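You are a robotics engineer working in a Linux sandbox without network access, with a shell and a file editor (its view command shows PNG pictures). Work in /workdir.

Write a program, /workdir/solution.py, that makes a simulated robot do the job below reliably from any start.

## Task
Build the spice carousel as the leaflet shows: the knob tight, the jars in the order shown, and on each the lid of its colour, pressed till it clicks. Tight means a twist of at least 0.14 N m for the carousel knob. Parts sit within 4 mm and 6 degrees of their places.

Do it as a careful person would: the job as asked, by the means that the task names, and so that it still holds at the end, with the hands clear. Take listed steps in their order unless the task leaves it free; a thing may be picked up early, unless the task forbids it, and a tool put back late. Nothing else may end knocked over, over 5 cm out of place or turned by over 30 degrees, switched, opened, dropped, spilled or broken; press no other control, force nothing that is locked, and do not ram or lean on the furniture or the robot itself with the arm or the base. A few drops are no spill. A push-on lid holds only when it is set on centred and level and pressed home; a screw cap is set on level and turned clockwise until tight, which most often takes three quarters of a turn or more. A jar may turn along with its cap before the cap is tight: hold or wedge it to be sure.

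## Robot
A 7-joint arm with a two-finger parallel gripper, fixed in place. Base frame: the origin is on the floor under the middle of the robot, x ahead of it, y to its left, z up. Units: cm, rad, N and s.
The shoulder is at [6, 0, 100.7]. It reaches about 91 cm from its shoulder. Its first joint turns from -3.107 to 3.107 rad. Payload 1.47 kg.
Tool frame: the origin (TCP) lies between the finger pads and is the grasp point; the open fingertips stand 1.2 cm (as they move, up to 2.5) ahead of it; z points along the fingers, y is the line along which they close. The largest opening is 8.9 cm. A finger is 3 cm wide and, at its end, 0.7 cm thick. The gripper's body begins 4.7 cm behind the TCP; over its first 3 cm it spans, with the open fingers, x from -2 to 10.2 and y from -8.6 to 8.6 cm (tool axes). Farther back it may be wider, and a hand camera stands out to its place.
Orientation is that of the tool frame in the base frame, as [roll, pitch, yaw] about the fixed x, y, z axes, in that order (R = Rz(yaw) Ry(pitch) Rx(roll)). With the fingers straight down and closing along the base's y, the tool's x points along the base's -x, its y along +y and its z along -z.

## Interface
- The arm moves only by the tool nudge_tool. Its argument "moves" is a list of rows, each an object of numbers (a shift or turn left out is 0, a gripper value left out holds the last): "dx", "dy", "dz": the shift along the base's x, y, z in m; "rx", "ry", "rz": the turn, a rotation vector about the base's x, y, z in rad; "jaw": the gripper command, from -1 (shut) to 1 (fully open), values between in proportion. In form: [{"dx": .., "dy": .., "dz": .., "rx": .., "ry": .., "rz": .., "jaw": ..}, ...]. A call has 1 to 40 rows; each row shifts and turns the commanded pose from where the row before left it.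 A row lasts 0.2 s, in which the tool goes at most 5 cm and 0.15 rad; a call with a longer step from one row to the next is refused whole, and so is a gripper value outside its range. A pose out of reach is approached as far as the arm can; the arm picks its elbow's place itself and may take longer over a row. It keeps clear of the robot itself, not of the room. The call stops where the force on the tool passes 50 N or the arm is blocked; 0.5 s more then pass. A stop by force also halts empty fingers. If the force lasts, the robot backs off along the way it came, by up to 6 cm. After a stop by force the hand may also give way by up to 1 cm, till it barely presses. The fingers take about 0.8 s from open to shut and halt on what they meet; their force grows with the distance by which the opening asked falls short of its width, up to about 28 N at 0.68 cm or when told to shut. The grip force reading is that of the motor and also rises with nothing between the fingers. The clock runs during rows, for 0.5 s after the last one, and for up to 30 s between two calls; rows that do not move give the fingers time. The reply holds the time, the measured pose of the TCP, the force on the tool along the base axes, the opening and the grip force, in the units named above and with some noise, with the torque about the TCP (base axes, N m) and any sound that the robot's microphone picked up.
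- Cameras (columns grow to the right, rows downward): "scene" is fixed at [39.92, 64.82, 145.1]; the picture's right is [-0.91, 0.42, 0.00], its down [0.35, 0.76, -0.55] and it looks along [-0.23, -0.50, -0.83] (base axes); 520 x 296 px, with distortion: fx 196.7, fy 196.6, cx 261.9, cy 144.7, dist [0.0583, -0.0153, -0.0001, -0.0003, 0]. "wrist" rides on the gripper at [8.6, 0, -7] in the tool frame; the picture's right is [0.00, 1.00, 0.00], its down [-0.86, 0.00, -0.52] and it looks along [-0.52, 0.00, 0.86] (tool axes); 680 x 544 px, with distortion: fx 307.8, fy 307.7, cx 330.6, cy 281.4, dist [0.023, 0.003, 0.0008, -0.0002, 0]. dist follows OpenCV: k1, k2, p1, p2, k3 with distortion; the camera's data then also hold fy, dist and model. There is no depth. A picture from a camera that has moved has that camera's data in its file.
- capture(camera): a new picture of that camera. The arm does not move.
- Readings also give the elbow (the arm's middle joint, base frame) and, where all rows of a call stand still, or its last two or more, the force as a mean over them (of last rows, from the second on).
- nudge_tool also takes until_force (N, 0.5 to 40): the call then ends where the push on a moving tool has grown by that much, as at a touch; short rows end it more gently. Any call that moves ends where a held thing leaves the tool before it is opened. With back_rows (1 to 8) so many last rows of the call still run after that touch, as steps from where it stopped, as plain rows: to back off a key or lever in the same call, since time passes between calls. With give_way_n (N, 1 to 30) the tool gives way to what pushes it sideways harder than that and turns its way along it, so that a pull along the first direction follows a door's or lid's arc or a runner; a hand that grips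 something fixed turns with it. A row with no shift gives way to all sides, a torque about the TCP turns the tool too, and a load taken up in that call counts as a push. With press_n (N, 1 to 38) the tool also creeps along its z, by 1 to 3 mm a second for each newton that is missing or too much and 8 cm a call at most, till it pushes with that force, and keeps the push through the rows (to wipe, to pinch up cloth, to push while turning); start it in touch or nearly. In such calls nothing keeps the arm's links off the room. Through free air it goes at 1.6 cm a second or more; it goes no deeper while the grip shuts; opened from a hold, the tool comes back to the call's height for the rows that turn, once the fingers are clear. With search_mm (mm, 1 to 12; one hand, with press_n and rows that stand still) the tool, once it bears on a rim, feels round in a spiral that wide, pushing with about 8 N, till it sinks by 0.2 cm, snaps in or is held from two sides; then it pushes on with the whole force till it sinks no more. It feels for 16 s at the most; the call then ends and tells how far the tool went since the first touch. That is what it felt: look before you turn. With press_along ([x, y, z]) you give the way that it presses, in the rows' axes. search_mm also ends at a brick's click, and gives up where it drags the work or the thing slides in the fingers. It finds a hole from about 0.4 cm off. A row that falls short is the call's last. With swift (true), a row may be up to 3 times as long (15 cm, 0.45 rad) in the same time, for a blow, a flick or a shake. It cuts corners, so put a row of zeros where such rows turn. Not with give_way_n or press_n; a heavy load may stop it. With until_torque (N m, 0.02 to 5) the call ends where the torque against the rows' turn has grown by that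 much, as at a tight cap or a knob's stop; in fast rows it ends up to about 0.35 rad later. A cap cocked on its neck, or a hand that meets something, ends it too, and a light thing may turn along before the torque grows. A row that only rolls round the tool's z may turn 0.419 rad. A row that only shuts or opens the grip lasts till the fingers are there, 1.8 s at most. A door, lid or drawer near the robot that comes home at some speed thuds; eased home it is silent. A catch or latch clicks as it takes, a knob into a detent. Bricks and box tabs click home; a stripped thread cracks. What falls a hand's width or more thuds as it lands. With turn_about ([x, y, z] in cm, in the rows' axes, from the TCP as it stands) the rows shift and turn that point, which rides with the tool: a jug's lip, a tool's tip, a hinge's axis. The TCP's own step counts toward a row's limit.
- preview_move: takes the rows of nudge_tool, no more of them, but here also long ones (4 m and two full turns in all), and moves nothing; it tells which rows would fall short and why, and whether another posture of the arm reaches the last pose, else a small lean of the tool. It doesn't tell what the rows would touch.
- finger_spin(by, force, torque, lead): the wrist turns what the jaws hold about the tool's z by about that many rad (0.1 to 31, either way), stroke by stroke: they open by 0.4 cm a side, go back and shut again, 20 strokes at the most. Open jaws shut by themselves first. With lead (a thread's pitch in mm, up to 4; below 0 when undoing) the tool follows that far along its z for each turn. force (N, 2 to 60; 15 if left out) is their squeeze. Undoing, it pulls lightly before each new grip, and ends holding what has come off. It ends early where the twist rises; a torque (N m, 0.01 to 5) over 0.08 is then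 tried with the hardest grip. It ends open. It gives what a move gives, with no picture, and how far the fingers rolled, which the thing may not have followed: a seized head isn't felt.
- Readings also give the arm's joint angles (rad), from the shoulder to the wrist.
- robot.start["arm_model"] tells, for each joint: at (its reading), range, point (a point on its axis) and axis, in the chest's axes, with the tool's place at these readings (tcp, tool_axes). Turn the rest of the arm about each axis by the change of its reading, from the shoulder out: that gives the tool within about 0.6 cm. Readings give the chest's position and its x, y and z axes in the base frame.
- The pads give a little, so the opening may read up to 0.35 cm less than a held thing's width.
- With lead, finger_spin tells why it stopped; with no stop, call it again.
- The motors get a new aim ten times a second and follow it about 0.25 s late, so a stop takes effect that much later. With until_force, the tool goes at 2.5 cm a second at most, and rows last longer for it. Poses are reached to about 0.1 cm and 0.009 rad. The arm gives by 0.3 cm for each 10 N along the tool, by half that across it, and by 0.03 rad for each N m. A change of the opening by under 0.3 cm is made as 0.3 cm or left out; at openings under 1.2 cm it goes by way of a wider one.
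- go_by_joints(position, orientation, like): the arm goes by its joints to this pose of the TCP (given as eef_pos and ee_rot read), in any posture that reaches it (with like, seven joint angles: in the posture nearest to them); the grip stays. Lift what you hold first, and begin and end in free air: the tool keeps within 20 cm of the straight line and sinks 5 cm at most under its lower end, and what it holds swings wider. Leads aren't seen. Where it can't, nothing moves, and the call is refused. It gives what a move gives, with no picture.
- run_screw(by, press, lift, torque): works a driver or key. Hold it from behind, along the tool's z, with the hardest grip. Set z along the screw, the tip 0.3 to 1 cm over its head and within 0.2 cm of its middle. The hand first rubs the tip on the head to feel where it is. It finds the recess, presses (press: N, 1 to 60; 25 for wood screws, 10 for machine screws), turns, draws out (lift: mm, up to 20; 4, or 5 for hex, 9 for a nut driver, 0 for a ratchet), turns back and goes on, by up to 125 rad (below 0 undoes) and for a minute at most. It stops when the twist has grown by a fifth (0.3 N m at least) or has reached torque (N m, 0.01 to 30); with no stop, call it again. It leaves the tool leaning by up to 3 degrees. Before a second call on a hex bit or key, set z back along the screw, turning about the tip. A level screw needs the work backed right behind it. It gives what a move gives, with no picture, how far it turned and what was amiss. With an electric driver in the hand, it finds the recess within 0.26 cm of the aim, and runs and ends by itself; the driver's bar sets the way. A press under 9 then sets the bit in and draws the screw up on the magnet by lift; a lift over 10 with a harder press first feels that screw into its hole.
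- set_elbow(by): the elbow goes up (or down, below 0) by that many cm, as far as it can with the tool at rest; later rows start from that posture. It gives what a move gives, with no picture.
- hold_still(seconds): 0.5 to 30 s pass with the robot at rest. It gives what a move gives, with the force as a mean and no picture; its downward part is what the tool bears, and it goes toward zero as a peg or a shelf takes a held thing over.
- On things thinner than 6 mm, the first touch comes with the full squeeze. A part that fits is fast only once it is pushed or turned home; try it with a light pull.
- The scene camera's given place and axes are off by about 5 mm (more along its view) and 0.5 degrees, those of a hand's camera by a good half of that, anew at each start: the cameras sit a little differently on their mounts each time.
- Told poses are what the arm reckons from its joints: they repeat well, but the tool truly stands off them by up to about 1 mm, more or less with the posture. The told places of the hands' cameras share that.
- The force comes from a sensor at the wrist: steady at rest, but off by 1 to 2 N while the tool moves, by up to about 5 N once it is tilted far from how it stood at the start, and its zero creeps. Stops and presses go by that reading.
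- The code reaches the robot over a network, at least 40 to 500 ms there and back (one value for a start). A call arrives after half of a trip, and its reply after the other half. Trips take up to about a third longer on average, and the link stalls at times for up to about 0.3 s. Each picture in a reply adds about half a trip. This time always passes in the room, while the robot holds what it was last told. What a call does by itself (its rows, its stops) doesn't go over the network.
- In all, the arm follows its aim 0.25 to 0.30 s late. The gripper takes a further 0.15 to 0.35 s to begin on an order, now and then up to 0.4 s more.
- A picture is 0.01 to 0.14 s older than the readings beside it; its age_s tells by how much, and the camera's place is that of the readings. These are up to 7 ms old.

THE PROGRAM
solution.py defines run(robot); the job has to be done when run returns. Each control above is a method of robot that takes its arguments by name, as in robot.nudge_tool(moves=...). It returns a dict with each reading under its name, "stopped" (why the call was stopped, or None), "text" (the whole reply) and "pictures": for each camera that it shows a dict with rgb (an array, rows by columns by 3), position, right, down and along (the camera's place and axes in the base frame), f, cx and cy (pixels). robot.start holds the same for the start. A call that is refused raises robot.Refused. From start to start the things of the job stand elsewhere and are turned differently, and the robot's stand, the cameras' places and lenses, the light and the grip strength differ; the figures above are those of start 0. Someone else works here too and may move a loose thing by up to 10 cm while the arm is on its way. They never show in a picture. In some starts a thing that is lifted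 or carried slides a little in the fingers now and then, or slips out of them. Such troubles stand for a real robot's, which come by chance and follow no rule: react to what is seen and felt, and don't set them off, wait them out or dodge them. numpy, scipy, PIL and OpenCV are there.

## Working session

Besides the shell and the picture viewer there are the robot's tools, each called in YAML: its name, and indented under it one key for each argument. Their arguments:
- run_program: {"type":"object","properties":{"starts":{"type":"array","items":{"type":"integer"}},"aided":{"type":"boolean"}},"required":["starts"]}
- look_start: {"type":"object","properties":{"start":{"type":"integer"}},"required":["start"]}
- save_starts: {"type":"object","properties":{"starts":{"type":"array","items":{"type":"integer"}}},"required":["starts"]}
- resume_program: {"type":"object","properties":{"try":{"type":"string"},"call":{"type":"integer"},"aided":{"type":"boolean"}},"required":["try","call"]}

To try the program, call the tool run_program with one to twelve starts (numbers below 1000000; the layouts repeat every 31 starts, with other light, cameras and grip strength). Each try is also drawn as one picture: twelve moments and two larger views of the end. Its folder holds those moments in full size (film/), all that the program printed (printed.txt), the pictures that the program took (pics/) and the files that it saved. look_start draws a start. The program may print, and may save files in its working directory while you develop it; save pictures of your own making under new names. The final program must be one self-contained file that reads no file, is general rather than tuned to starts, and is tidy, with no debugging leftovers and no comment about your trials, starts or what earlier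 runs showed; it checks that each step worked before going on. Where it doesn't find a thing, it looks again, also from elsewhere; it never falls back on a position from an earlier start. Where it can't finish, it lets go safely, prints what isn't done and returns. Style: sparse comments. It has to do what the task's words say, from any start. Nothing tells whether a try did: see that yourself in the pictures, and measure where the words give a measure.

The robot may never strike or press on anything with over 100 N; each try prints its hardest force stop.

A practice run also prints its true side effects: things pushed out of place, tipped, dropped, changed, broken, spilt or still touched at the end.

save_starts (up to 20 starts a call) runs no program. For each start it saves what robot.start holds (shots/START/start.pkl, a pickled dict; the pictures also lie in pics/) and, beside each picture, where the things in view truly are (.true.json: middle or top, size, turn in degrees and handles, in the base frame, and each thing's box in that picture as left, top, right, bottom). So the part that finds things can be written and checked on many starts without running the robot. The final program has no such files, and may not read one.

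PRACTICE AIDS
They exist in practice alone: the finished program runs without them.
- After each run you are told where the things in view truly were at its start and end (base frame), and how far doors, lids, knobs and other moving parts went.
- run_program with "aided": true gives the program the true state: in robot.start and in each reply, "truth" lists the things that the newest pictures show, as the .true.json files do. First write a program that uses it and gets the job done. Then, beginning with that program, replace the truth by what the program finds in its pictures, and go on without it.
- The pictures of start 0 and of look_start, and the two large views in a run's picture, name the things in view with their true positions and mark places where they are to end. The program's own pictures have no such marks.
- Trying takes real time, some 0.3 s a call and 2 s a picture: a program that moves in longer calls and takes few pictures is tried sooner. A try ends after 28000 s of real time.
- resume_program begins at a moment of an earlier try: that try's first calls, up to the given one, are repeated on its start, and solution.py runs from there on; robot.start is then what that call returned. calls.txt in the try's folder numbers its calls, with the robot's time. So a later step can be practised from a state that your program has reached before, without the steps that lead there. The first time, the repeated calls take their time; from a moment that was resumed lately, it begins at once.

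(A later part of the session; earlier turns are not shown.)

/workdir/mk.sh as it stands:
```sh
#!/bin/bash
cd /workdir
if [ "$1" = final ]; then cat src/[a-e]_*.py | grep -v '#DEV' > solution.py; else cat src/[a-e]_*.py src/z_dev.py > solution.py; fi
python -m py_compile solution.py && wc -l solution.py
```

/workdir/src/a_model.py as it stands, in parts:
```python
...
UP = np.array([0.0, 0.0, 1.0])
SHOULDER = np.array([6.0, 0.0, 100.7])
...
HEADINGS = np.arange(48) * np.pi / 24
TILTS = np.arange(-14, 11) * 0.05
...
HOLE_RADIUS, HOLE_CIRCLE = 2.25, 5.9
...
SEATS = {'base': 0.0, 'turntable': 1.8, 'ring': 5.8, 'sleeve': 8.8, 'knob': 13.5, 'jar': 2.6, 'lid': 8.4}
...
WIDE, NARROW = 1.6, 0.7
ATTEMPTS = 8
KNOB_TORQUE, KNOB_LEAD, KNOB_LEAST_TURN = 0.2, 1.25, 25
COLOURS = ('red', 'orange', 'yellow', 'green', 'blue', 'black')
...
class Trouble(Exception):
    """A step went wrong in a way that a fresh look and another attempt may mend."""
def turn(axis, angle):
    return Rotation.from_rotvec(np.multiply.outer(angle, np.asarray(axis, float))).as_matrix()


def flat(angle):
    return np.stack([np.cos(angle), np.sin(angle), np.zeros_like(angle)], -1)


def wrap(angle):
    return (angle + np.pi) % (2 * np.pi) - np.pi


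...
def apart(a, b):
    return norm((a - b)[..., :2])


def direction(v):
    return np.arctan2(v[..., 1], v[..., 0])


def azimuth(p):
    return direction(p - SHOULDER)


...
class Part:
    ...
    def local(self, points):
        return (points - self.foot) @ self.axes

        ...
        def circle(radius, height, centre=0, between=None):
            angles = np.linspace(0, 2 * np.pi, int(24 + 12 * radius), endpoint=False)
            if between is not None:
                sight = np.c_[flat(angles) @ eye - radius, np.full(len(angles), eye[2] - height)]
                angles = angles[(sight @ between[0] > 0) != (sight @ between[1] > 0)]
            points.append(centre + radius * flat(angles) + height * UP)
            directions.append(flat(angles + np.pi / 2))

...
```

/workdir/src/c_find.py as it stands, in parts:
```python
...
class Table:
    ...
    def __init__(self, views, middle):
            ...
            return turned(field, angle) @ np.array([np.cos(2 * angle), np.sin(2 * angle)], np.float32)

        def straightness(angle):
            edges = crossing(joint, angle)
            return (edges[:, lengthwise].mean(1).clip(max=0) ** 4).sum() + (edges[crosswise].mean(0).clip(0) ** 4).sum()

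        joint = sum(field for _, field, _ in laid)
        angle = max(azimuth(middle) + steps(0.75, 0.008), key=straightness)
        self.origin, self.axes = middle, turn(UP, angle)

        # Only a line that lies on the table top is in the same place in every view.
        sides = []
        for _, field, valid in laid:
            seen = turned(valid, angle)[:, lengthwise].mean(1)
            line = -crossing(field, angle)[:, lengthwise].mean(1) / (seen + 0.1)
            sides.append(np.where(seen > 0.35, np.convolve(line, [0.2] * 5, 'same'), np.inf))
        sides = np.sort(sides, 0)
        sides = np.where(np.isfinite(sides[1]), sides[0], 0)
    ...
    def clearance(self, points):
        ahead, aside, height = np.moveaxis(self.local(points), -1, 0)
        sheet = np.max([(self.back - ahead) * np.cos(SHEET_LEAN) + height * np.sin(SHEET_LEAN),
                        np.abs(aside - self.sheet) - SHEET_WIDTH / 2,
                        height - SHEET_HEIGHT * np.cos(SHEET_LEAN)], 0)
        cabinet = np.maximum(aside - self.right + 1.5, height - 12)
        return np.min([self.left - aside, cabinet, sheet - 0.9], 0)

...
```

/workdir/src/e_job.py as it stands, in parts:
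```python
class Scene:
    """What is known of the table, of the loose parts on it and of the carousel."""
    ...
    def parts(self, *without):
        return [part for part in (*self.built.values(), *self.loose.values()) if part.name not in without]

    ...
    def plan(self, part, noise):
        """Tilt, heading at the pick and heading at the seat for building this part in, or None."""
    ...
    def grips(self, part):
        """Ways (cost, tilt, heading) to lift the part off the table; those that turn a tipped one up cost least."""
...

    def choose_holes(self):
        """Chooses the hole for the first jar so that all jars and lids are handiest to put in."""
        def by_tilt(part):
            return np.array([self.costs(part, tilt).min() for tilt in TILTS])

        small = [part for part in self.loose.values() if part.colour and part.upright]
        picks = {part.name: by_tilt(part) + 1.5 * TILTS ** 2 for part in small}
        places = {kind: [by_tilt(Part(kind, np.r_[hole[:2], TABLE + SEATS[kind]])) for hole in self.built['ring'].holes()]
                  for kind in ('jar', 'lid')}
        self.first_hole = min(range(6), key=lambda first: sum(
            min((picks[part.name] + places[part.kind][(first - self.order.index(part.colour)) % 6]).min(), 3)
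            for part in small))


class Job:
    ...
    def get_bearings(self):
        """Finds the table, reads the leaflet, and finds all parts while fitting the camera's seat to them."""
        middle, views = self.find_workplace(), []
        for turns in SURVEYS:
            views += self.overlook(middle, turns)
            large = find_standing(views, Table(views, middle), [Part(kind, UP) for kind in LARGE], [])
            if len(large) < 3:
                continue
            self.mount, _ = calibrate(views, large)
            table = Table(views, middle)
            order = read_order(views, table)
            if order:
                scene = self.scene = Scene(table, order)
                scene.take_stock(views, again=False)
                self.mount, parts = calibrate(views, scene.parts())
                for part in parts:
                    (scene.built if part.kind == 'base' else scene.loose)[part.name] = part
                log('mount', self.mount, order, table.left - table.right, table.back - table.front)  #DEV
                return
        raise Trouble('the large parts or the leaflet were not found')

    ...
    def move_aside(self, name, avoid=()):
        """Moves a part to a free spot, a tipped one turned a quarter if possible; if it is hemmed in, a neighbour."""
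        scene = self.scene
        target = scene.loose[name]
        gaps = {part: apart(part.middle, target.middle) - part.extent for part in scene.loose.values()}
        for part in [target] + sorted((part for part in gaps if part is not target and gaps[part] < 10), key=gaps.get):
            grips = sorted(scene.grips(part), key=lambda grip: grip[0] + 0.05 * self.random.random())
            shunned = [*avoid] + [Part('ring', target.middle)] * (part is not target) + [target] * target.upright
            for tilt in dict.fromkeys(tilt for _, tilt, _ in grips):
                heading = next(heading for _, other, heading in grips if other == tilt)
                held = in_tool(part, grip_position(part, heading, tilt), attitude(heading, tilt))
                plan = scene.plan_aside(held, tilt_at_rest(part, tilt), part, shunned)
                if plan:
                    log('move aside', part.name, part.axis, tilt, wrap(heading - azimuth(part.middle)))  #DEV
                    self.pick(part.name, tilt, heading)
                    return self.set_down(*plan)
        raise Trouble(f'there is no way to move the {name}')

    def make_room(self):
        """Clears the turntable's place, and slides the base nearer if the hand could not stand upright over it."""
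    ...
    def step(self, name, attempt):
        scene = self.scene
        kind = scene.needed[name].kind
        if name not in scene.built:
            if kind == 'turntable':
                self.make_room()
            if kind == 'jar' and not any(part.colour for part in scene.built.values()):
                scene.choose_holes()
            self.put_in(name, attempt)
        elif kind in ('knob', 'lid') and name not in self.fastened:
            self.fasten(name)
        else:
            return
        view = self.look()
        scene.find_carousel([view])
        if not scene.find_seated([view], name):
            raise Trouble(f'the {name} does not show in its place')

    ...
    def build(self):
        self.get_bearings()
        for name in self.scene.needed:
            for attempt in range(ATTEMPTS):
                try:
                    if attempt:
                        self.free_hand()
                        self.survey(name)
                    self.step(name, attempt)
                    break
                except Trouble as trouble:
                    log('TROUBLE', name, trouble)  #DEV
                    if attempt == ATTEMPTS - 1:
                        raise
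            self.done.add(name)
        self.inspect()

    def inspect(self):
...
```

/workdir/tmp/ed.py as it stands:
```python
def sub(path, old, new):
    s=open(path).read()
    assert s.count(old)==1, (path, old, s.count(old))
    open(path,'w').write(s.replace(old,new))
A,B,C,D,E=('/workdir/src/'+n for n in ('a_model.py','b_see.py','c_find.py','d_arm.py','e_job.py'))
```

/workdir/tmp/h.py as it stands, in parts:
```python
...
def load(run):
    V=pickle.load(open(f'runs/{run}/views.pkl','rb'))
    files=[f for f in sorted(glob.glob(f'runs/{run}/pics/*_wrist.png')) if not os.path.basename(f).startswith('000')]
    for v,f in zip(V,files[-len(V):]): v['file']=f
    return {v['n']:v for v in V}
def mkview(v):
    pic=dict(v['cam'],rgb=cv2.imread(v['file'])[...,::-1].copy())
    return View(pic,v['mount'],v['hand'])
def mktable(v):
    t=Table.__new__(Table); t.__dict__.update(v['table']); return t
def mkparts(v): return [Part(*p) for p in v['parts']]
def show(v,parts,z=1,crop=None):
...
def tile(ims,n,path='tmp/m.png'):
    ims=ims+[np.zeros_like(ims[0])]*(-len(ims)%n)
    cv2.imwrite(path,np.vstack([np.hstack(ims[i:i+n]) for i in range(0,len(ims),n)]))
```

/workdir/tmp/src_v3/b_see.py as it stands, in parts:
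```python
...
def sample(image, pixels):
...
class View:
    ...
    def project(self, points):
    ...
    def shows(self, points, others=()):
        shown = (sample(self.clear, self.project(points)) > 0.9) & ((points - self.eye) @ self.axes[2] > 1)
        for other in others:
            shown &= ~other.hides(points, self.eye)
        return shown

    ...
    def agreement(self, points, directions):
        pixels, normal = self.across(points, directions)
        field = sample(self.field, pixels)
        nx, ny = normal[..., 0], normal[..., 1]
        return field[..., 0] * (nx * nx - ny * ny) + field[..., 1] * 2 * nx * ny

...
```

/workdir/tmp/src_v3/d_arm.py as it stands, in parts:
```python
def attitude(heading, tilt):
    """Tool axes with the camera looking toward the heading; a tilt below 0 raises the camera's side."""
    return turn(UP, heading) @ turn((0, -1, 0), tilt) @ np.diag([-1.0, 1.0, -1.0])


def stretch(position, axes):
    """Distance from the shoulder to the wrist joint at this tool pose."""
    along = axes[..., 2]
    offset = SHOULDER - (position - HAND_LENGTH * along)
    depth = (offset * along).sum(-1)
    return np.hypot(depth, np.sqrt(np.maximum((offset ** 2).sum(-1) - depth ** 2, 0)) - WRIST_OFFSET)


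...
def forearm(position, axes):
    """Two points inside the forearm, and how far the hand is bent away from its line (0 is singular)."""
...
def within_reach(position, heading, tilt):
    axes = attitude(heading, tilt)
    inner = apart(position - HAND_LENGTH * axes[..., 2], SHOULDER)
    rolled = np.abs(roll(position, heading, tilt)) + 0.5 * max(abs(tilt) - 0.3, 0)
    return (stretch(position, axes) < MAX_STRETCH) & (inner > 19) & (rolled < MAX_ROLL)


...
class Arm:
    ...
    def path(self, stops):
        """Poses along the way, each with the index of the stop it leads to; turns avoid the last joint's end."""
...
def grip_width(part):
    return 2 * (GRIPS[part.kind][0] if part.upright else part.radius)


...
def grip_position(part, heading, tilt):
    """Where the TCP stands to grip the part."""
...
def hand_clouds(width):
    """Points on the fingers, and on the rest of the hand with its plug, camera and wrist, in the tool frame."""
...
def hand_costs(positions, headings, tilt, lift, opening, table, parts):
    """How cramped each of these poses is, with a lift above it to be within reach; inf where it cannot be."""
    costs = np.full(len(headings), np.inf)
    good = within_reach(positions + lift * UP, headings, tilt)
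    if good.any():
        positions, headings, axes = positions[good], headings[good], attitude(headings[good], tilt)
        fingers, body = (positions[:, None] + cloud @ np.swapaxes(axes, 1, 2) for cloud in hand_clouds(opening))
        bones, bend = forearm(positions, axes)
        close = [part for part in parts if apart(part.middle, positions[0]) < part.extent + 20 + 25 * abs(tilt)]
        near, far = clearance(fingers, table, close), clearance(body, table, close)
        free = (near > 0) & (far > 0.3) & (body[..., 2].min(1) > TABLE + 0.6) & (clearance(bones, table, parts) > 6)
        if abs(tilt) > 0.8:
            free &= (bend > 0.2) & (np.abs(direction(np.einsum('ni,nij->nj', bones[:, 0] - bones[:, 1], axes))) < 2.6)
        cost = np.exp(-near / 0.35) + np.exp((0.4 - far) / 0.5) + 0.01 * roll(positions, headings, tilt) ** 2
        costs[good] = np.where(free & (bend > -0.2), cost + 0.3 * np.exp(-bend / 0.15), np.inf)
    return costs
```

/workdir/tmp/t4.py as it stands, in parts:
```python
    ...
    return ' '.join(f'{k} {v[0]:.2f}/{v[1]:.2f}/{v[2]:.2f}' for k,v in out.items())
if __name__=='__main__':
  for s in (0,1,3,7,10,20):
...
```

```bash
cd /workdir && for s in 50 51; do echo == $s; grep -v '^[0-9]*   \.' runs/024_start$s/log.txt | grep -B8 -A12 -m1 TROUBLE | cut -c1-190; done; cat tmp/h.py
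```

```text
== 50
215 grip orange lid 4.15 -0.05
218 held orange lid [ 0.1  -0.2   0.    0.04 -0.  ] 0.79 0.79
218 carousel [39.19 57.14] moved [-0.01 -0.05] -0.01 score 0.66 187
220 lowered orange lid [ 0.03 -0.01  0.15] [-0.7 -0.3  1.6]
221 pressed 26 snap [43.85 60.89 85.17] [-3.31 -4.02 14.65]
225 carousel [39.17 57.15] moved [-0.02  0.01] 0.01 score 0.58 248
225 seated orange lid [-0.02  0.02] 0.79 57 colour 0.08
225 plan green lid inf tilt -0.70 -0.99 -0.96 inf inf
225 TROUBLE green lid there is no way to move the green lid
233 seated green lid [-0.4  -0.14] 0.28 209 colour 0.79
233 carousel [39.23 57.12] moved [ 0.06 -0.02] 0.00 score 0.53 1232
233 stock 2 of 2 yellow lid[48.9 30.2] green lid[49.2 65.5]
233 plan green lid inf tilt -0.70 -0.99 -0.96 inf inf
233 TROUBLE green lid there is no way to move the green lid
242 seated green lid [ 0.33 -0.38] 0.30 200 colour 0.80
242 carousel [39.22 57.14] moved [-0.01  0.02] 0.00 score 0.53 1235
242 stock 2 of 2 yellow lid[48.9 30.3] green lid[49.2 65.5]
242 plan green lid inf tilt -0.70 -0.99 -0.96 inf inf
242 TROUBLE green lid there is no way to move the green lid
250 seated green lid [-0.44 -0.21] 0.29 211 colour 0.80
250 carousel [39.24 57.16] moved [0.01 0.01] -0.00 score 0.53 1233
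== 51
238 grip green lid 4.16 -0.10
241 held green lid [-0.02 -0.06  0.   -0.1   0.  ] 0.73 0.73
241 carousel [74.08  6.55] moved [-0.  -0.1] -0.00 score 0.65 172
243 lowered green lid [-0.03 -0.02  0.06] [-1.  -0.6  0.8]
244 pressed 26 snap [78.86 10.13 85.19] [-4.16 -0.71 13.48]
248 carousel [74.09  6.51] moved [ 0.01 -0.03] 0.00 score 0.52 240
248 seated green lid [-0.02  0.01] 0.68 57 colour 0.09
248 plan yellow lid inf tilt -0.70 0.39 -0.06 inf inf
248 TROUBLE yellow lid there is no way to move the yellow lid
256 seated yellow lid [-0.08  0.16] 0.32 182 colour 0.47
256 carousel [74.05  6.59] moved [-0.03  0.08] 0.00 score 0.54 1228
256 stock 2 of 2 red lid[51.6 -8.2] yellow lid[ 77.6 -29.8]
256 plan yellow lid inf tilt -0.70 0.39 -0.06 inf inf
256 TROUBLE yellow lid there is no way to move the yellow lid
264 seated yellow lid [-0.12  0.02] 0.33 182 colour 0.47
264 carousel [74.07  6.58] moved [ 0.01 -0.01] -0.00 score 0.54 1229
264 stock 2 of 2 red lid[51.6 -8.2] yellow lid[ 77.7 -29.8]
264 plan yellow lid inf tilt -0.70 0.39 -0.06 inf inf
264 TROUBLE yellow lid there is no way to move the yellow lid
272 seated yellow lid [-0.16  0.02] 0.32 181 colour 0.47
272 carousel [74.06  6.59] moved [-0.    0.01] -0.00 score 0.54 1226
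import pickle,sys,time,glob,os
exec(''.join(open(f).read() for f in sorted(glob.glob('/workdir/src/[a-e]_*.py'))))
def log(*a): print(*a)
def logstock(*a): pass
np.set_printoptions(precision=2, suppress=True, linewidth=200)
def load(run):
    V=pickle.load(open(f'runs/{run}/views.pkl','rb'))
    files=[f for f in sorted(glob.glob(f'runs/{run}/pics/*_wrist.png')) if not os.path.basename(f).startswith('000')]
    for v,f in zip(V,files[-len(V):]): v['file']=f
    return {v['n']:v for v in V}
def mkview(v):
    pic=dict(v['cam'],rgb=cv2.imread(v['file'])[...,::-1].copy())
    return View(pic,v['mount'],v['hand'])
def mktable(v):
    t=Table.__new__(Table); t.__dict__.update(v['table']); return t
def mkparts(v): return [Part(*p) for p in v['parts']]
def show(v,parts,z=1,crop=None):
    im=(np.clip(v.image*0.45,0,1)**0.8*255).astype(np.uint8)[...,::-1].copy()
    im=cv2.resize(im,None,fx=z,fy=z,interpolation=cv2.INTER_CUBIC)
    for p in parts:
        pts,_=v.edges(p,parts)
        for u in v.project(p.foot+pts@p.axes.T): cv2.circle(im,tuple(np.round(((u+0.5)*z-0.5)*8).astype(int)),5,(0,255,0),-1,cv2.LINE_AA,3)
    if crop is not None:
        c=(v.project(np.array(crop[0],float))*z).astype(int); h=crop[1]
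        im=cv2.getRectSubPix(im,(2*h,2*h),(float(c[0]),float(c[1])))
    return im
def tile(ims,n,path='tmp/m.png'):
    ims=ims+[np.zeros_like(ims[0])]*(-len(ims)%n)
    cv2.imwrite(path,np.vstack([np.hstack(ims[i:i+n]) for i in range(0,len(ims),n)]))
```

View /workdir/runs/024_start50/film.png

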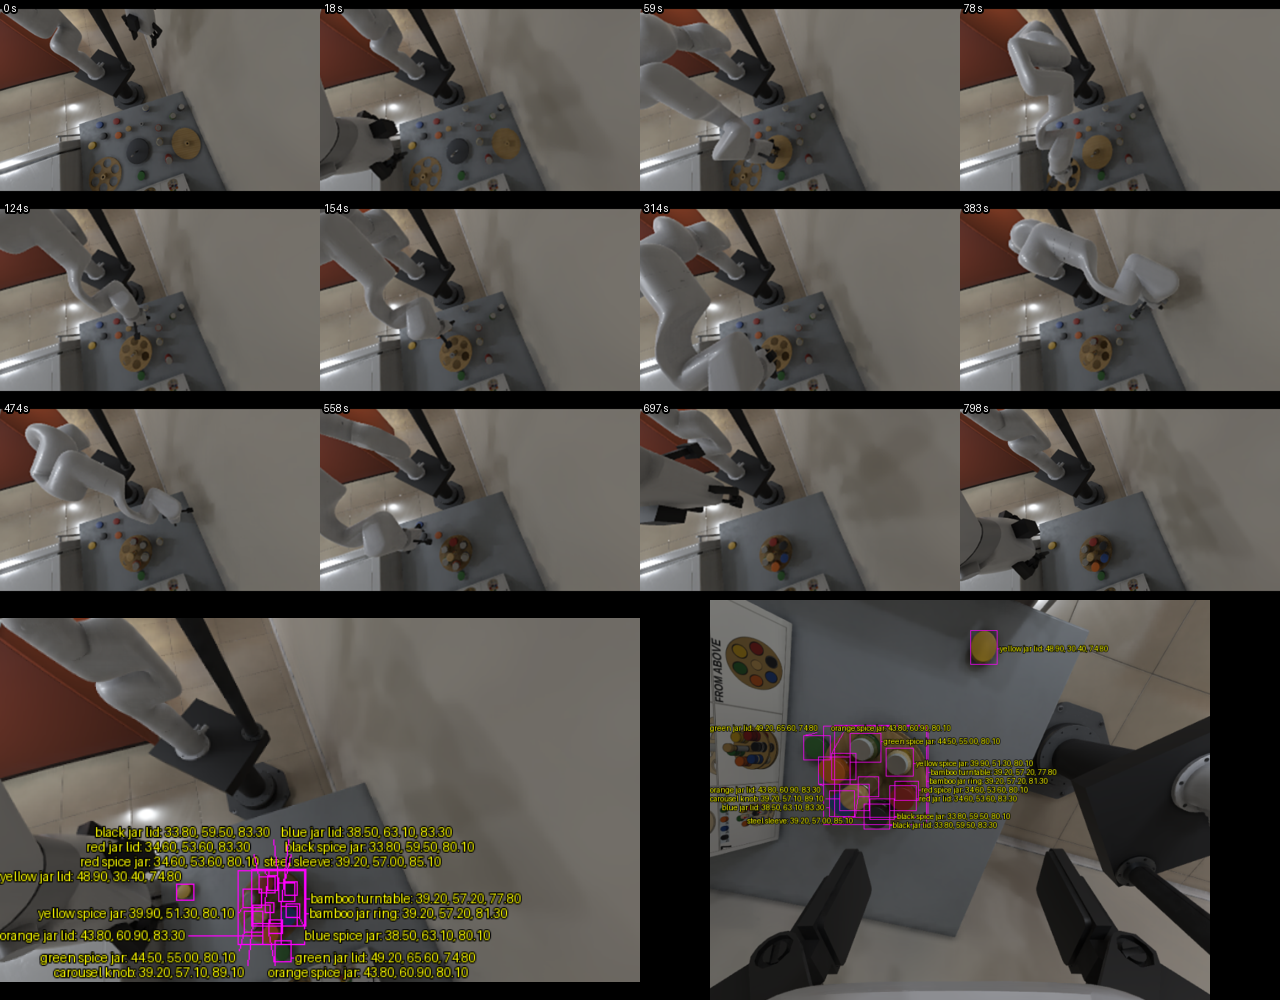

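```bash
cd /workdir && cat > tmp/t20.py <<'EOF'
exec(open('tmp/h.py').read())
def mkscene(v):
    s=Scene(mktable(v),v['order']); s.first_hole=v['first']
    for p in mkparts(v): (s.built if p.name in v['built'] else s.loose)[p.name]=p
    return s
if __name__=='__main__':
  for run,name in (('024_start50','green lid'),('024_start51','yellow lid')):
    V=load(run); v=V[list(V)[-1]]; s=mkscene(v); p=s.loose[name]; T=s.table
    print(run,p.foot,apart(p.foot,SHOULDER),'local',T.local(p.foot),'left',T.left,'right',T.right,'back',T.back,'sheet',T.sheet, 'az',azimuth(p.foot),direction(T.axes[:,0]))
    for tilt in np.arange(-0.9,0.9,0.1):
        pos=grip_position(p,HEADINGS,tilt); ax=attitude(HEADINGS,tilt)
        good=within_reach(pos+3*UP,HEADINGS,tilt)
        st=stretch(pos,ax)
        fingers, body = (pos[:, None] + cloud @ np.swapaxes(ax, 1, 2) for cloud in hand_clouds(5.8))
        bones,bend=forearm(pos,ax)
        o=s.parts(name)
        near,far=clearance(fingers,T,o),clearance(body,T,o)
        print('%.1f'%tilt,'minstretch %.1f'%st.min(),[(round(float(wrap(HEADINGS[i]-azimuth(p.foot))),1),round(float(near[i]),1),round(float(far[i]),1),round(float(clearance(bones,T,o)[i])),round(float(bend[i]),2)) for i in np.nonzero(good)[0]][:7])
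EOF
python tmp/t20.py 2>&1 | cut -c1-260; ls shots | head -40; ls shots/20 shots/20/pics 2>/dev/null
```

```text
024_start50 [49.21 65.53 74.  ] 78.48959166426904 local [ 7.04 -5.58  0.  ] left 37.4 right -39.2 back 13.4 sheet -3.0 az 0.9878798383363945 0.7786700580947767
-0.9 minstretch 55.0 [(2.2, -1.9, -2.6, 6, 1.11), (2.3, -1.6, -2.6, 6, 0.93), (2.4, -1.3, -2.4, 6, 0.73), (2.5, -0.7, -2.4, 5, 0.53), (2.7, -0.3, -2.4, 4, 0.32), (2.8, 0.2, -2.4, 4, 0.12), (2.9, -0.0, -2.4, 5, -0.07)]
-0.8 minstretch 55.7 [(2.2, -1.7, -2.2, 8, 1.13), (2.3, -1.4, -2.2, 7, 0.96), (2.4, -1.0, -1.8, 6, 0.78), (2.5, -0.5, -1.9, 6, 0.6), (2.7, -0.1, -1.8, 5, 0.41), (2.8, 0.4, -1.9, 5, 0.23), (2.9, 0.2, -1.8, 5, 0.06)]
-0.7 minstretch 56.7 [(2.2, -1.4, -2.0, 8, 1.15), (2.3, -1.1, -2.0, 8, 1.0), (2.4, -0.7, -1.8, 7, 0.84), (2.5, -0.2, -1.9, 7, 0.67), (2.7, 0.2, -1.8, 7, 0.51), (2.8, 0.7, -2.0, 7, 0.35), (2.9, 0.5, -1.9, 7, 0.21)]
-0.6 minstretch 58.1 [(2.2, -1.2, -1.8, 6, 1.18), (2.3, -0.8, -2.0, 6, 1.04), (2.4, -0.4, -1.8, 5, 0.9), (2.5, 0.1, -1.5, 5, 0.75), (2.7, 0.6, -1.5, 6, 0.62), (2.8, 1.0, -1.5, 6, 0.48), (2.9, 0.9, -1.4, 6, 0.36)]
-0.5 minstretch 59.8 [(2.3, -0.6, -1.8, 6, 1.08), (2.4, -0.1, -1.5, 5, 0.96), (2.5, 0.4, -1.3, 5, 0.84), (2.7, 0.8, -1.3, 5, 0.72), (2.8, 1.3, -1.3, 5, 0.61), (2.9, 1.1, -1.3, 5, 0.51), (3.1, 0.7, -1.3, 5, 0.42)]
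-0.4 minstretch 61.6 [(2.4, 0.1, -0.8, 7, 1.02), (2.5, 0.7, -1.1, 7, 0.92), (2.7, 1.1, -1.1, 6, 0.83), (2.8, 1.5, -1.1, 6, 0.74), (2.9, 1.4, -1.1, 6, 0.66), (3.1, 1.0, -1.1, 6, 0.59), (-3.1, 0.5, -1.1, 6, 0.59)]
-0.3 minstretch 63.7 [(2.8, 1.8, -0.8, 29, 0.88), (2.9, 1.6, -0.8, 29, 0.82), (3.1, 1.2, -0.8, 29, 0.77), (-3.1, 0.8, -0.8, 28, 0.76), (-3.0, 0.2, -0.5, 28, 0.81), (-2.8, -0.2, -0.7, 28, 0.87)]
-0.2 minstretch 66.0 []
-0.1 minstretch 68.4 []
-0.0 minstretch 70.9 []
0.1 minstretch 68.4 []
0.2 minstretch 66.0 []
0.3 minstretch 63.7 []
0.4 minstretch 61.6 [(-0.7, 0.1, -1.6, 7, 1.02), (-0.6, 0.7, -1.9, 7, 0.92), (-0.5, 1.1, -1.3, 6, 0.83), (0.5, -0.8, -1.4, 7, 0.82), (0.6, -1.0, -2.0, 7, 0.91), (0.7, -1.1, -1.8, 8, 1.01)]
0.5 minstretch 59.8 [(-0.9, -0.6, -2.4, 6, 1.08), (-0.7, -0.1, -2.4, 5, 0.96), (-0.6, 0.4, -2.4, 5, 0.84), (-0.5, 0.8, -2.4, 5, 0.72), (0.6, -1.2, -2.0, 9, 0.83), (0.7, -1.2, -2.0, 10, 0.94), (0.8, -1.1, -2.0, 11, 1.07)]
0.6 minstretch 58.1 [(-1.0, -1.2, -2.3, 6, 1.18), (-0.9, -0.8, -3.5, 6, 1.04), (-0.7, -0.4, -3.6, 5, 0.9), (-0.6, 0.1, -3.6, 5, 0.75), (0.6, -1.4, -2.2, 11, 0.74), (0.7, -1.4, -2.3, 12, 0.88), (0.8, -1.2, -2.3, 12, 1.02)]
0.7 minstretch 56.7 [(-1.0, -1.4, -2.4, 8, 1.15), (-0.9, -1.1, -3.7, 8, 1.0), (-0.7, -0.7, -4.9, 7, 0.84), (-0.6, -0.2, -4.9, 7, 0.67), (0.6, -1.6, -2.4, 12, 0.66), (0.7, -1.5, -2.5, 13, 0.82), (0.8, -1.3, -2.4, 14, 0.98)]
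0.8 minstretch 55.7 [(-1.0, -1.7, -2.4, 8, 1.13), (-0.9, -1.4, -3.8, 7, 0.96), (-0.7, -1.0, -5.3, 6, 0.78), (-0.6, -0.5, -6.1, 6, 0.6), (0.6, -1.8, -2.6, 8, 0.58), (0.7, -1.6, -2.7, 9, 0.77), (0.8, -1.3, -2.5, 11, 0.94)]
024_start51 [ 77.65 -29.75  74.  ] 77.5814848158676 local [  3.11 -36.48   0.  ] left 37.2 right -37.0 back 14.200000000000001 sheet 4.0 az -0.3935861567007739 0.0018970790887152533
-0.9 minstretch 54.1 [(2.1, 0.3, 2.5, 9, 1.16), (2.2, -0.1, 2.3, 8, 0.98), (2.4, -0.5, 2.0, 10, 0.8), (2.5, -0.9, 1.2, 12, 0.6), (2.6, -1.2, 0.3, 14, 0.39), (2.7, -1.5, -0.8, 17, 0.19), (2.9, -1.7, -1.8, 16, -0.01)]
-0.8 minstretch 54.8 [(2.1, 0.1, 1.9, 11, 1.17), (2.2, -0.3, 1.6, 12, 1.01), (2.4, -0.7, 1.5, 13, 0.84), (2.5, -1.1, 0.8, 15, 0.66), (2.6, -1.4, -0.2, 17, 0.47), (2.7, -1.6, -1.2, 17, 0.29), (2.9, -1.8, -2.1, 15, 0.11)]
-0.7 minstretch 55.8 [(2.1, -0.0, 1.3, 13, 1.19), (2.2, -0.5, 1.1, 14, 1.04), (2.4, -0.9, 0.9, 15, 0.88), (2.5, -1.2, 0.3, 16, 0.72), (2.6, -1.5, -0.7, 17, 0.56), (2.7, -1.7, -1.6, 16, 0.4), (2.9, -1.9, -2.5, 14, 0.24)]
-0.6 minstretch 57.2 [(2.1, -0.2, 0.6, 18, 1.2), (2.2, -0.6, 0.6, 18, 1.06), (2.4, -1.0, 0.6, 17, 0.93), (2.5, -1.4, -0.3, 16, 0.79), (2.6, -1.6, -1.2, 15, 0.65), (2.7, -1.8, -2.1, 14, 0.51), (2.9, -2.0, -2.9, 13, 0.38)]
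-0.5 minstretch 58.8 [(2.2, -0.7, 0.3, 16, 1.09), (2.4, -1.1, 0.2, 15, 0.97), (2.5, -1.4, -0.8, 15, 0.86), (2.6, -1.7, -1.7, 14, 0.74), (2.7, -1.9, -2.5, 13, 0.63), (2.9, -2.0, -3.2, 12, 0.53), (3.0, -2.2, -3.9, 11, 0.43)]
-0.4 minstretch 60.7 [(2.4, -1.1, -0.3, 13, 1.02), (2.5, -1.4, -1.2, 13, 0.93), (2.6, -1.7, -2.1, 12, 0.84), (2.7, -1.9, -2.9, 11, 0.75), (2.9, -2.0, -3.6, 11, 0.66), (3.0, -2.2, -4.2, 11, 0.59), (-3.1, -2.3, -4.7, 11, 0.53)]
-0.3 minstretch 62.8 [(2.6, -1.6, -2.5, 13, 0.93), (2.7, -1.9, -3.2, 13, 0.86), (2.9, -2.1, -3.9, 12, 0.8), (3.0, -2.3, -4.5, 12, 0.75), (-3.1, -2.4, -4.8, 12, 0.7), (-3.0, -2.4, -5.0, 12, 0.75), (-2.9, -2.4, -5.2, 12, 0.8)]
-0.2 minstretch 65.0 []
-0.1 minstretch 67.5 []
-0.0 minstretch 70.0 []
0.1 minstretch 67.5 []
0.2 minstretch 65.0 []
0.3 minstretch 62.8 [(0.5, -2.5, -5.6, 13, 0.93), (-0.5, -1.6, -2.5, 13, 0.93)]
0.4 minstretch 60.7 [(0.5, -2.5, -5.9, 11, 0.84), (0.7, -2.8, -5.9, 12, 0.93), (0.8, -2.9, -5.9, 12, 1.02), (-0.8, -1.1, -0.3, 13, 1.02), (-0.7, -1.4, -1.2, 13, 0.93), (-0.5, -1.7, -2.1, 12, 0.84)]
0.5 minstretch 58.8 [(0.5, -2.6, -5.9, 10, 0.74), (0.7, -2.8, -6.1, 10, 0.86), (0.8, -3.0, -6.1, 10, 0.98), (0.9, -3.1, -6.2, 11, 1.09), (-0.9, -0.7, 0.9, 16, 1.09), (-0.8, -1.1, 0.2, 15, 0.97), (-0.7, -1.4, -0.8, 15, 0.86)]
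0.6 minstretch 57.2 [(0.5, -2.6, -6.0, 8, 0.65), (0.7, -2.9, -6.3, 8, 0.79), (0.8, -3.1, -6.5, 9, 0.93), (0.9, -3.3, -6.6, 9, 1.07), (1.0, -3.3, -7.5, 10, 1.2), (-1.0, -0.2, 2.0, 18, 1.2), (-0.9, -0.6, 1.3, 18, 1.06)]
0.7 minstretch 55.8 [(0.5, -2.7, -6.1, 6, 0.56), (0.7, -3.0, -6.4, 6, 0.72), (0.8, -3.3, -6.7, 7, 0.88), (0.9, -3.4, -6.9, 7, 1.04), (1.0, -3.5, -8.0, 8, 1.19), (-1.0, -0.0, 2.5, 13, 1.19), (-0.9, -0.5, 1.8, 14, 1.04)]
0.8 minstretch 54.8 [(0.7, -3.1, -6.6, 4, 0.66), (0.8, -3.4, -6.8, 4, 0.84), (0.9, -3.6, -7.0, 5, 1.01), (1.0, -3.7, -8.5, 6, 1.17), (-1.0, 0.1, 3.0, 11, 1.17), (-0.9, -0.3, 2.3, 12, 1.01), (-0.8, -0.7, 1.6, 13, 0.84)]
0
1
10
11
12
13
14
15
16
17
18
19
2
20
21
22
23
24
25
26
27
28
29
3
30
31
32
33
4
5
6
7
8
9
shots/20:
pics
start.pkl

shots/20/pics:
000_scene.json
000_scene.png
000_scene.true.json
000_wrist.json
000_wrist.png
000_wrist.true.json
```

```bash
cd /workdir && grep -h ' mount ' runs/0*start20/log.txt runs/024_start51/log.txt | cut -c1-200; grep -h ' mount ' runs/02[34]*/log.txt runs/019*/log.txt | awk '{print $(NF-1)}' | tr '\n' ' '; cat > tmp/t21.py <<'EOF'
exec(open('tmp/h.py').read())
V=load(sys.argv[1]); ns=[int(a) for a in sys.argv[2:]] or list(V)[1:5]
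T=mktable(V[list(V)[-1]]); ims=[]
for n in ns:
    v=mkview(V[n]); im=show(v,[])
    for side in (T.left,T.right):
        pts=T.origin+np.c_[np.linspace(T.front,T.back+18,60),np.full(60,side),np.zeros(60)]@T.axes.T
        for u in v.project(pts[v.shows(pts)]): cv2.circle(im,tuple(np.round(u).astype(int)),1,(0,255,0),-1)
    ims.append(im)
tile(ims,2)
EOF
python tmp/t21.py 024_start51
```

```text
11 mount [ 0.23 -0.11 -0.34  0.   -0.   -0.  ] ['red', 'black', 'blue', 'orange', 'green', 'yellow'] 75.40 48.60
11 mount [ 0.04  0.03 -0.42 -0.   -0.    0.  ] ['black', 'blue', 'orange', 'green', 'yellow', 'red'] 74.20 48.80
76.80 75.40 76.60 74.80 75.00 75.40 75.00 76.80 75.40 75.60 76.00 78.00 75.40 74.60 75.40 75.00 75.00 76.60 74.20 75.20 74.80 75.40 76.40 74.80 75.20 77.00 75.20 74.60 76.60 76.20 
```

View /workdir/tmp/m.png

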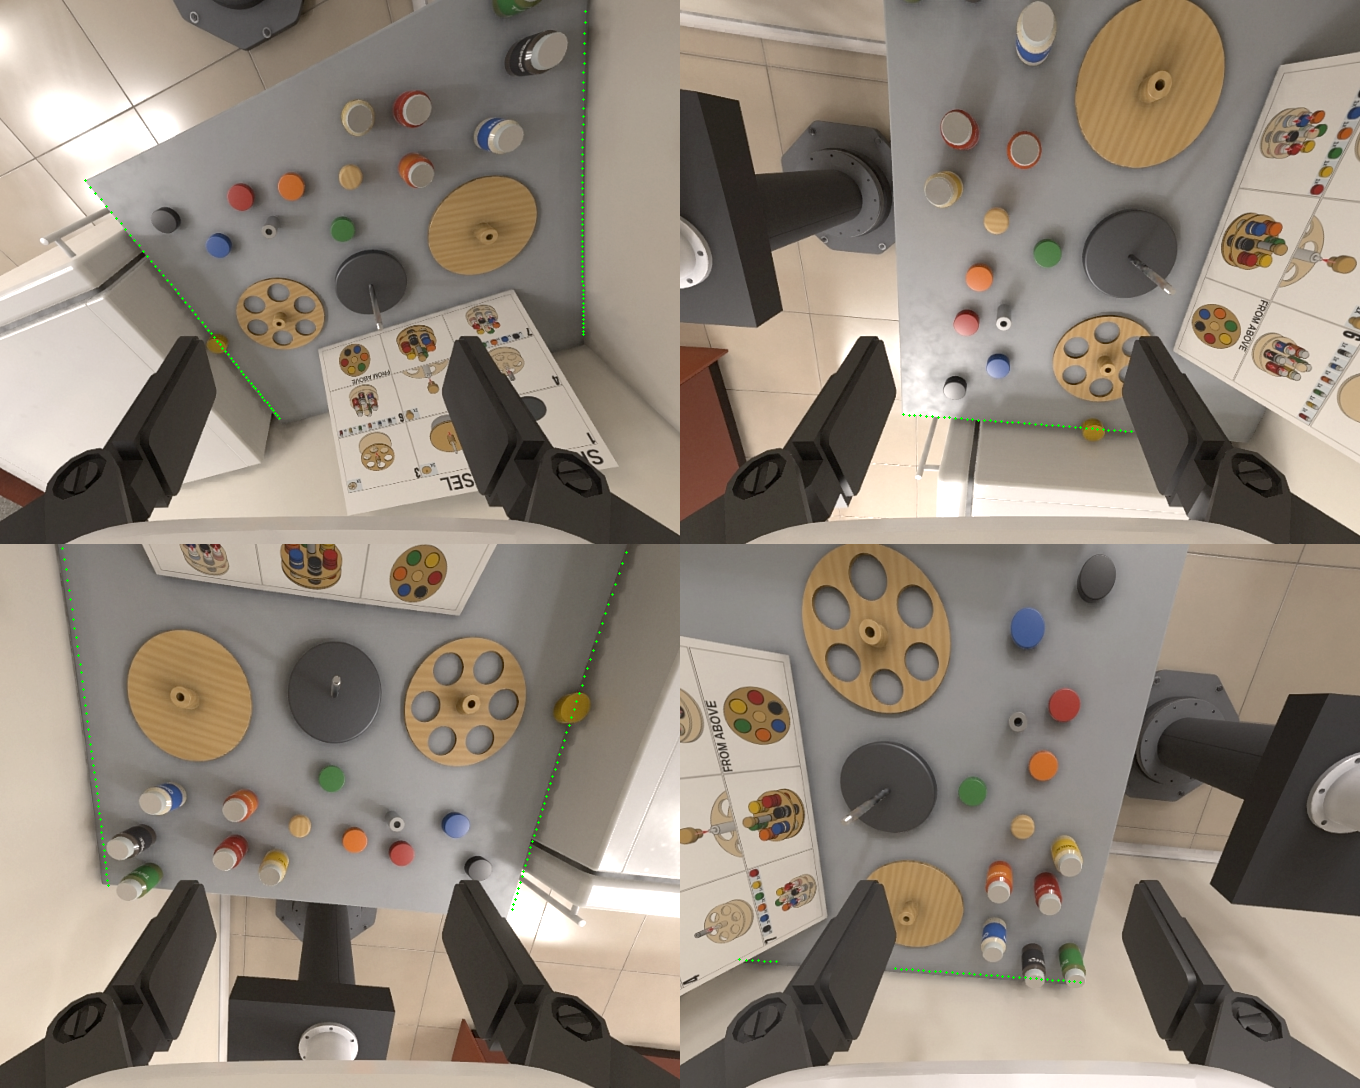

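```bash
cd /workdir && cat > tmp/t22.py <<'EOF'
exec(open('tmp/h.py').read())
for run in sys.argv[1:]:
    V=load(run); T=mktable(V[list(V)[-1]]); mount=V[list(V)[-1]]['mount']
    ns=[n for n in V if V[n]['table'] is None][-4:]+list(V)[-4:]
    views=[mkview(dict(V[n],mount=mount)) for n in ns]
    xs=np.linspace(-20,10,60); res=[]
    A=np.arange(-8,3,0.1); H=np.arange(-1,16,0.1); S=np.zeros((len(H),len(A)))
    for v in views:
        P=T.origin+np.stack(np.broadcast_arrays(xs[None,None,:],(T.right+A)[None,:,None],H[:,None,None]),-1)@T.axes.T
        ag=v.agreement(P,T.axes[:,0])*(sample(v.clear,v.project(P))>0.9)
        S+=ag.mean(-1).clip(0)**0.5
    out=[]
    for k in range(4):
        i,j=np.unravel_index(S.argmax(),S.shape); out.append((round(A[j],1),round(H[i],1),round(S[i,j],1))); S[max(i-8,0):i+8,max(j-8,0):j+8]=0
    print(run,round(T.left-T.right,1),[tuple(map(float,o)) for o in out])
EOF
python tmp/t22.py 024_start51 024_start50 024_start52 024_start55 024_start56 024_start39 024_start34 023_start4 023_start5; grep -h 'plan yellow lid' runs/0*start20/log.txt
```

```text
024_start51 74.2 [(-0.4, -0.3, 4.6), (-2.9, 10.7, 4.5), (-6.2, 7.3, 4.4), (0.3, 0.5, 4.3)]
024_start50 76.6 [(-0.9, 11.0, 4.8), (1.5, 0.1, 4.7), (-4.6, 7.0, 4.6), (0.8, -0.8, 4.5)]
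024_start52 75.2 [(-0.0, 0.2, 4.7), (-0.7, -0.7, 4.1), (-1.8, -0.0, 3.7), (-2.6, 11.0, 3.6)]
024_start55 75.4 [(-0.0, -0.1, 4.2), (-0.9, -1.0, 4.1), (1.3, 2.0, 3.6), (-1.3, -0.1, 3.5)]
024_start56 76.4 [(0.7, -0.4, 3.6), (1.6, 1.0, 3.5), (2.1, 1.8, 3.4), (2.5, 2.6, 3.3)]
024_start39 75.4 [(-0.4, -0.4, 4.8), (0.2, 0.4, 4.4), (-2.5, 10.9, 3.5), (1.1, 2.0, 3.4)]
024_start34 74.6 [(-0.4, -0.2, 4.4), (0.3, 0.6, 4.0), (2.2, 3.1, 3.6), (-2.7, 10.9, 3.5)]
023_start4 75.4 [(-0.0, -0.1, 3.8), (-1.0, -1.0, 3.8), (1.2, 2.0, 3.4), (-2.7, 10.8, 3.3)]
023_start5 75.6 [(0.4, 0.4, 4.4), (-0.3, -0.5, 4.0), (2.7, 3.6, 3.9), (1.1, 1.2, 3.7)]
```

```bash
cd /workdir && cat > tmp/t23.py <<'EOF'
exec(open('tmp/t20.py').read().split("if __name__")[0])
def log(*a): pass
seen=set()
for run in sorted([os.path.basename(r) for r in glob.glob('runs/02[345]*')+glob.glob('runs/019*')+glob.glob('runs/015*')],reverse=True):
    lay=int(run.split('start')[1])%31
    if lay in seen: continue
    seen.add(lay)
    V=load(run); v=[v for v in V.values() if v['table'] and 'turntable' in v['built']][0]; s=mkscene(v)
    c=s.built['base'].foot
    fin=[Part(kind, c + SEATS[kind] * UP) for kind in ('ring', 'sleeve', 'knob')]+[Part('lid', c + HOLE_CIRCLE * flat(a) + SEATS['lid'] * UP) for a in HEADINGS[::4]]
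    out=[]
    for p in s.loose.values():
        if p.radius>5: continue
        f=lambda obst:min(hand_costs(grip_position(p,HEADINGS,t),HEADINGS,t,3,grip_width(p)+WIDE,s.table,obst).min()+1.5*t*t for t in TILTS)
        a=f(fin)
        if a>0.3: out.append(f"{p.name} {a:.2f}/{f(list(s.built.values())):.2f} d{apart(p.foot,c):.0f} r{apart(p.foot,SHOULDER):.0f}")
    print(lay,round(apart(c,SHOULDER)),out)
EOF
python tmp/t23.py
```

```text
26 44 ['blue jar 0.77/0.77 d44 r59']
25 68 []
24 61 ['black jar 0.32/0.32 d35 r66']
23 58 []
21 46 ['black lid 0.69/0.14 d12 r35']
20 68 ['yellow lid inf/inf d37 r78']
19 66 ['green lid inf/0.17 d13 r79']
18 60 ['green lid 0.49/0.03 d13 r71']
15 65 ['knob 0.64/0.08 d13 r77']
8 68 []
3 47 []
11 68 []
9 53 []
6 54 ['red jar 0.45/0.45 d36 r78', 'green lid 0.53/0.08 d12 r42']
5 63 ['green lid 0.84/0.02 d14 r74']
4 62 []
29 68 ['knob inf/0.19 d13 r80']
2 68 []
17 68 []
14 59 ['red jar 0.31/0.31 d36 r73']
13 61 []
12 56 []
1 57 ['red jar 1.00/1.00 d35 r82']
7 63 []
27 63 ['knob 0.54/0.05 d12 r75']
22 68 ['green lid 1.38/0.38 d17 r83']
16 68 ['black jar 0.40/0.40 d45 r66']
10 57 ['green lid 0.38/0.14 d15 r71']Traceback (most recent call last):
  File "/workdir/tmp/t23.py", line 8, in <module>
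    V=load(run); v=[v for v in V.values() if v['table'] and 'turntable' in v['built']][0]; s=mkscene(v)
                                                                                             ~~~~~~~^^^
  File "<string>", line 3, in mkscene
KeyError: 'order'
```

```bash
cd /workdir && cat > tmp/e2.py <<'EOF'
from ed import *
sub(E, '''    def choose_holes(self):
''', '''    def shut_in(self):
        """Names of loose parts that can be gripped now, but hardly once the carousel has grown."""
        centre = self.built['base'].foot
        core = [Part(kind, centre + SEATS[kind] * UP) for kind in ('ring', 'sleeve')]
        crown = [Part('knob', centre + SEATS['knob'] * UP)]
        crown += [Part('lid', centre + HOLE_CIRCLE * flat(angle) + SEATS['lid'] * UP) for angle in HEADINGS[::4]]

        def cost(part, others):
            return min(1.5 * tilt ** 2 + hand_costs(grip_position(part, HEADINGS, tilt), HEADINGS, tilt, 3,
                                                    grip_width(part) + WIDE, self.table, others).min() for tilt in TILTS)

        close = [part for part in self.loose.values() if part.radius < 5 and apart(part.foot, centre) < 20]
        return [part.name for part in close
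                if cost(part, core + crown * bool(part.colour)) > max(1.0, cost(part, self.built.values()) + 0.3)]

    def choose_holes(self):
''')
sub(E, """                self.make_room()
            if kind == 'jar'""", """                self.make_room()
            elif attempt < 3:
                for other in sorted(set(scene.shut_in()) - {name}):
                    self.move_aside(other)
            if kind == 'jar'""")
sub(E, """        raise Trouble(f'there is no way to move the {name}')
""", """        scene.table.slack = min(scene.table.slack + 0.4, MAX_SLACK)
        raise Trouble(f'there is no way to move the {name}')
""")
sub(E, """            self.done.add(name)
""", """            self.done.add(name)
            self.scene.table.slack = 0.0
""")
sub(E, """                    (scene.built if part.kind == 'base' else scene.loose)[part.name] = part
""", """                    (scene.built if part.kind == 'base' else scene.loose)[part.name] = part
                    table.right = min(table.right, table.local(part.foot)[1] - 1.5)
""")
sub(C, """        self.origin, self.axes = middle, turn(UP, angle)
""", """        self.origin, self.axes, self.slack = middle, turn(UP, angle), 0.0
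""")
sub(D, """        near, far = clearance(fingers, table, close), clearance(body, table, close)
""", """        near, far = (clearance(cloud, table, close) + table.slack for cloud in (fingers, body))
""")
sub(A, """ATTEMPTS = 8
""", """# The most that the safety margins round the hand shrink by where no grip is found otherwise.
MAX_SLACK = 1.6
ATTEMPTS = 8
""")
EOF
cd tmp && python e2.py && cd .. && sed -i 's/t=Table.__new__(Table); t.__dict__/t=Table.__new__(Table); t.slack=0.0; t.__dict__/' tmp/h.py && ./mk.sh && cat > tmp/t24.py <<'EOF'
exec(open('tmp/t20.py').read().split("if __name__")[0])
for run in ('024_start50','019_start22','023_start29','023_start5'):
    V=load(run); v=[v for v in V.values() if v['table'] and 'turntable' in v['built']][0]; s=mkscene(v)
    t=time.time(); print(run,s.shut_in(),time.time()-t)
for run,name in (('024_start50','green lid'),('024_start51','yellow lid')):
    V=load(run); v=V[list(V)[-1]]; s=mkscene(v)
    for sl in (0.4,0.8,1.2,1.6):
        s.table.slack=sl; s.plan(s.loose[name],lambda sh:0)
s.table.slack=0; s.table.right=s.table.local(s.loose[name].foot)[1]-1.5; s.plan(s.loose[name],lambda sh:0); print(s.grips(s.loose[name])[:2])
EOF
python tmp/t24.py
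```

```text
1745 solution.py
024_start50 ['green lid'] 3.893268346786499
019_start22 ['green lid'] 3.513695001602173
023_start29 [] 3.7200276851654053
023_start5 [] 5.149657249450684
plan green lid inf tilt -0.7000000000000001 -0.9878798383363945 -0.9582997285358976 inf inf
plan green lid 1.3811928700688327 tilt -0.30000000000000004 -2.9513752468300147 -2.005497279732495 1.19773718899911 0.030129723923782294
plan green lid 0.7059323277455285 tilt -0.30000000000000004 -2.9513752468300147 -2.1363969736320705 0.5323630225503102 0.022861341927269328
plan green lid 0.40530070444110633 tilt -0.30000000000000004 -2.9513752468300147 -2.1363969736320705 0.2380135463342286 0.01657919483892877
plan yellow lid 1.9013352222469542 tilt -0.7000000000000001 2.0952821773952452 -1.8910783408665122 0.4535981848331301 0.6577591659760027
plan yellow lid 1.2457041311179329 tilt -0.7000000000000001 2.0952821773952452 -1.8910783408665122 0.16481418338453208 0.2909120762955792
plan yellow lid 0.9918005907618587 tilt -0.65 2.0952821773952452 -1.8910783408665122 0.10995108111290933 0.1931216382111279
plan yellow lid 0.7224000451794266 tilt -0.45 2.22618187129482 2.690410945618602 0.15733635286832587 0.24298773516516028
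plan yellow lid 2.520693309163412 tilt -0.7000000000000001 2.0952821773952452 -1.8910783408665122 0.17705689297071842 1.5536585447548719
[(np.float64(0.8471540017421346), np.float64(0.45), np.float64(4.974188368183839)), (np.float64(0.8973411694064416), np.float64(0.5), np.float64(4.974188368183839))]
```

```bash
cd /workdir && grep -h ' plan ' runs/02[34]*/log.txt runs/019*/log.txt | awk '{n=NF; print $(n-6), $0}' | grep -v '^inf' | sort -rn | head -24 | cut -d' ' -f2- ; grep -c ' plan ' runs/02[34]*/log.txt | awk -F: '{s+=$2} END{print s}'; grep -h 'move aside' runs/02[34]*/log.txt runs/019*/log.txt
```

```text
297 plan green lid 1.32 tilt -0.50 -3.14 2.07 0.81 0.11
97 plan red jar 1.23 tilt -0.70 -2.44 -2.44 0.46 0.03
146 plan red jar 1.08 tilt -0.70 -2.44 -2.14 0.27 0.07
55 plan knob 0.89 tilt 0.00 -2.30 -2.13 0.87 0.02
120 plan blue jar 0.84 tilt 0.45 0.47 1.06 0.47 0.05
176 plan black lid 0.79 tilt -0.25 -3.05 2.14 0.59 0.09
238 plan green lid 0.77 tilt -0.15 2.66 2.49 0.02 0.71
220 plan orange lid 0.74 tilt -0.15 2.06 2.51 0.02 0.68
267 plan yellow lid 0.68 tilt -0.10 2.61 2.98 0.03 0.62
216 plan blue lid 0.68 tilt -0.15 -2.49 -3.00 0.03 0.62
57 plan sleeve 0.65 tilt 0.25 1.89 2.30 0.12 0.43
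39 plan sleeve 0.63 tilt -0.20 2.93 2.94 0.10 0.47
258 plan green lid 0.61 tilt -0.10 2.80 2.60 0.01 0.58
249 plan black lid 0.61 tilt -0.15 3.00 2.42 0.03 0.55
60 plan sleeve 0.60 tilt 0.20 -2.12 -2.00 0.06 0.48
52 plan sleeve 0.60 tilt 0.20 -1.62 -1.97 0.05 0.48
256 plan yellow lid 0.60 tilt -0.10 -2.40 -2.66 0.02 0.57
243 plan green lid 0.60 tilt -0.10 3.00 -2.01 0.40 0.15
242 plan orange lid 0.60 tilt -0.15 -2.37 -2.98 0.03 0.53
236 plan black lid 0.60 tilt -0.15 2.62 2.42 0.02 0.54
217 plan orange lid 0.59 tilt -0.15 2.24 2.43 0.03 0.53
141 plan green jar 0.59 tilt -0.15 2.90 -2.76 0.13 0.43
58 plan sleeve 0.58 tilt 0.20 -2.35 -2.09 0.04 0.47
52 plan sleeve 0.58 tilt -0.25 -1.64 -2.19 0.03 0.44
402
156 move aside blue jar [ 0.  0. -1.] 0.45 0.48
58 move aside knob [0. 0. 1.] -0.35 2.83
76 move aside knob [0. 0. 1.] -0.25 3.00
11 move aside green lid [0. 0. 1.] -0.05 2.66
15 move aside black lid [0. 0. 1.] 0.05 -2.34
11 move aside red lid [0. 0. 1.] 0.03 -0.05 2.49
55 move aside knob [0. 0. 1.] 0.57 -0.15 -3.03
```

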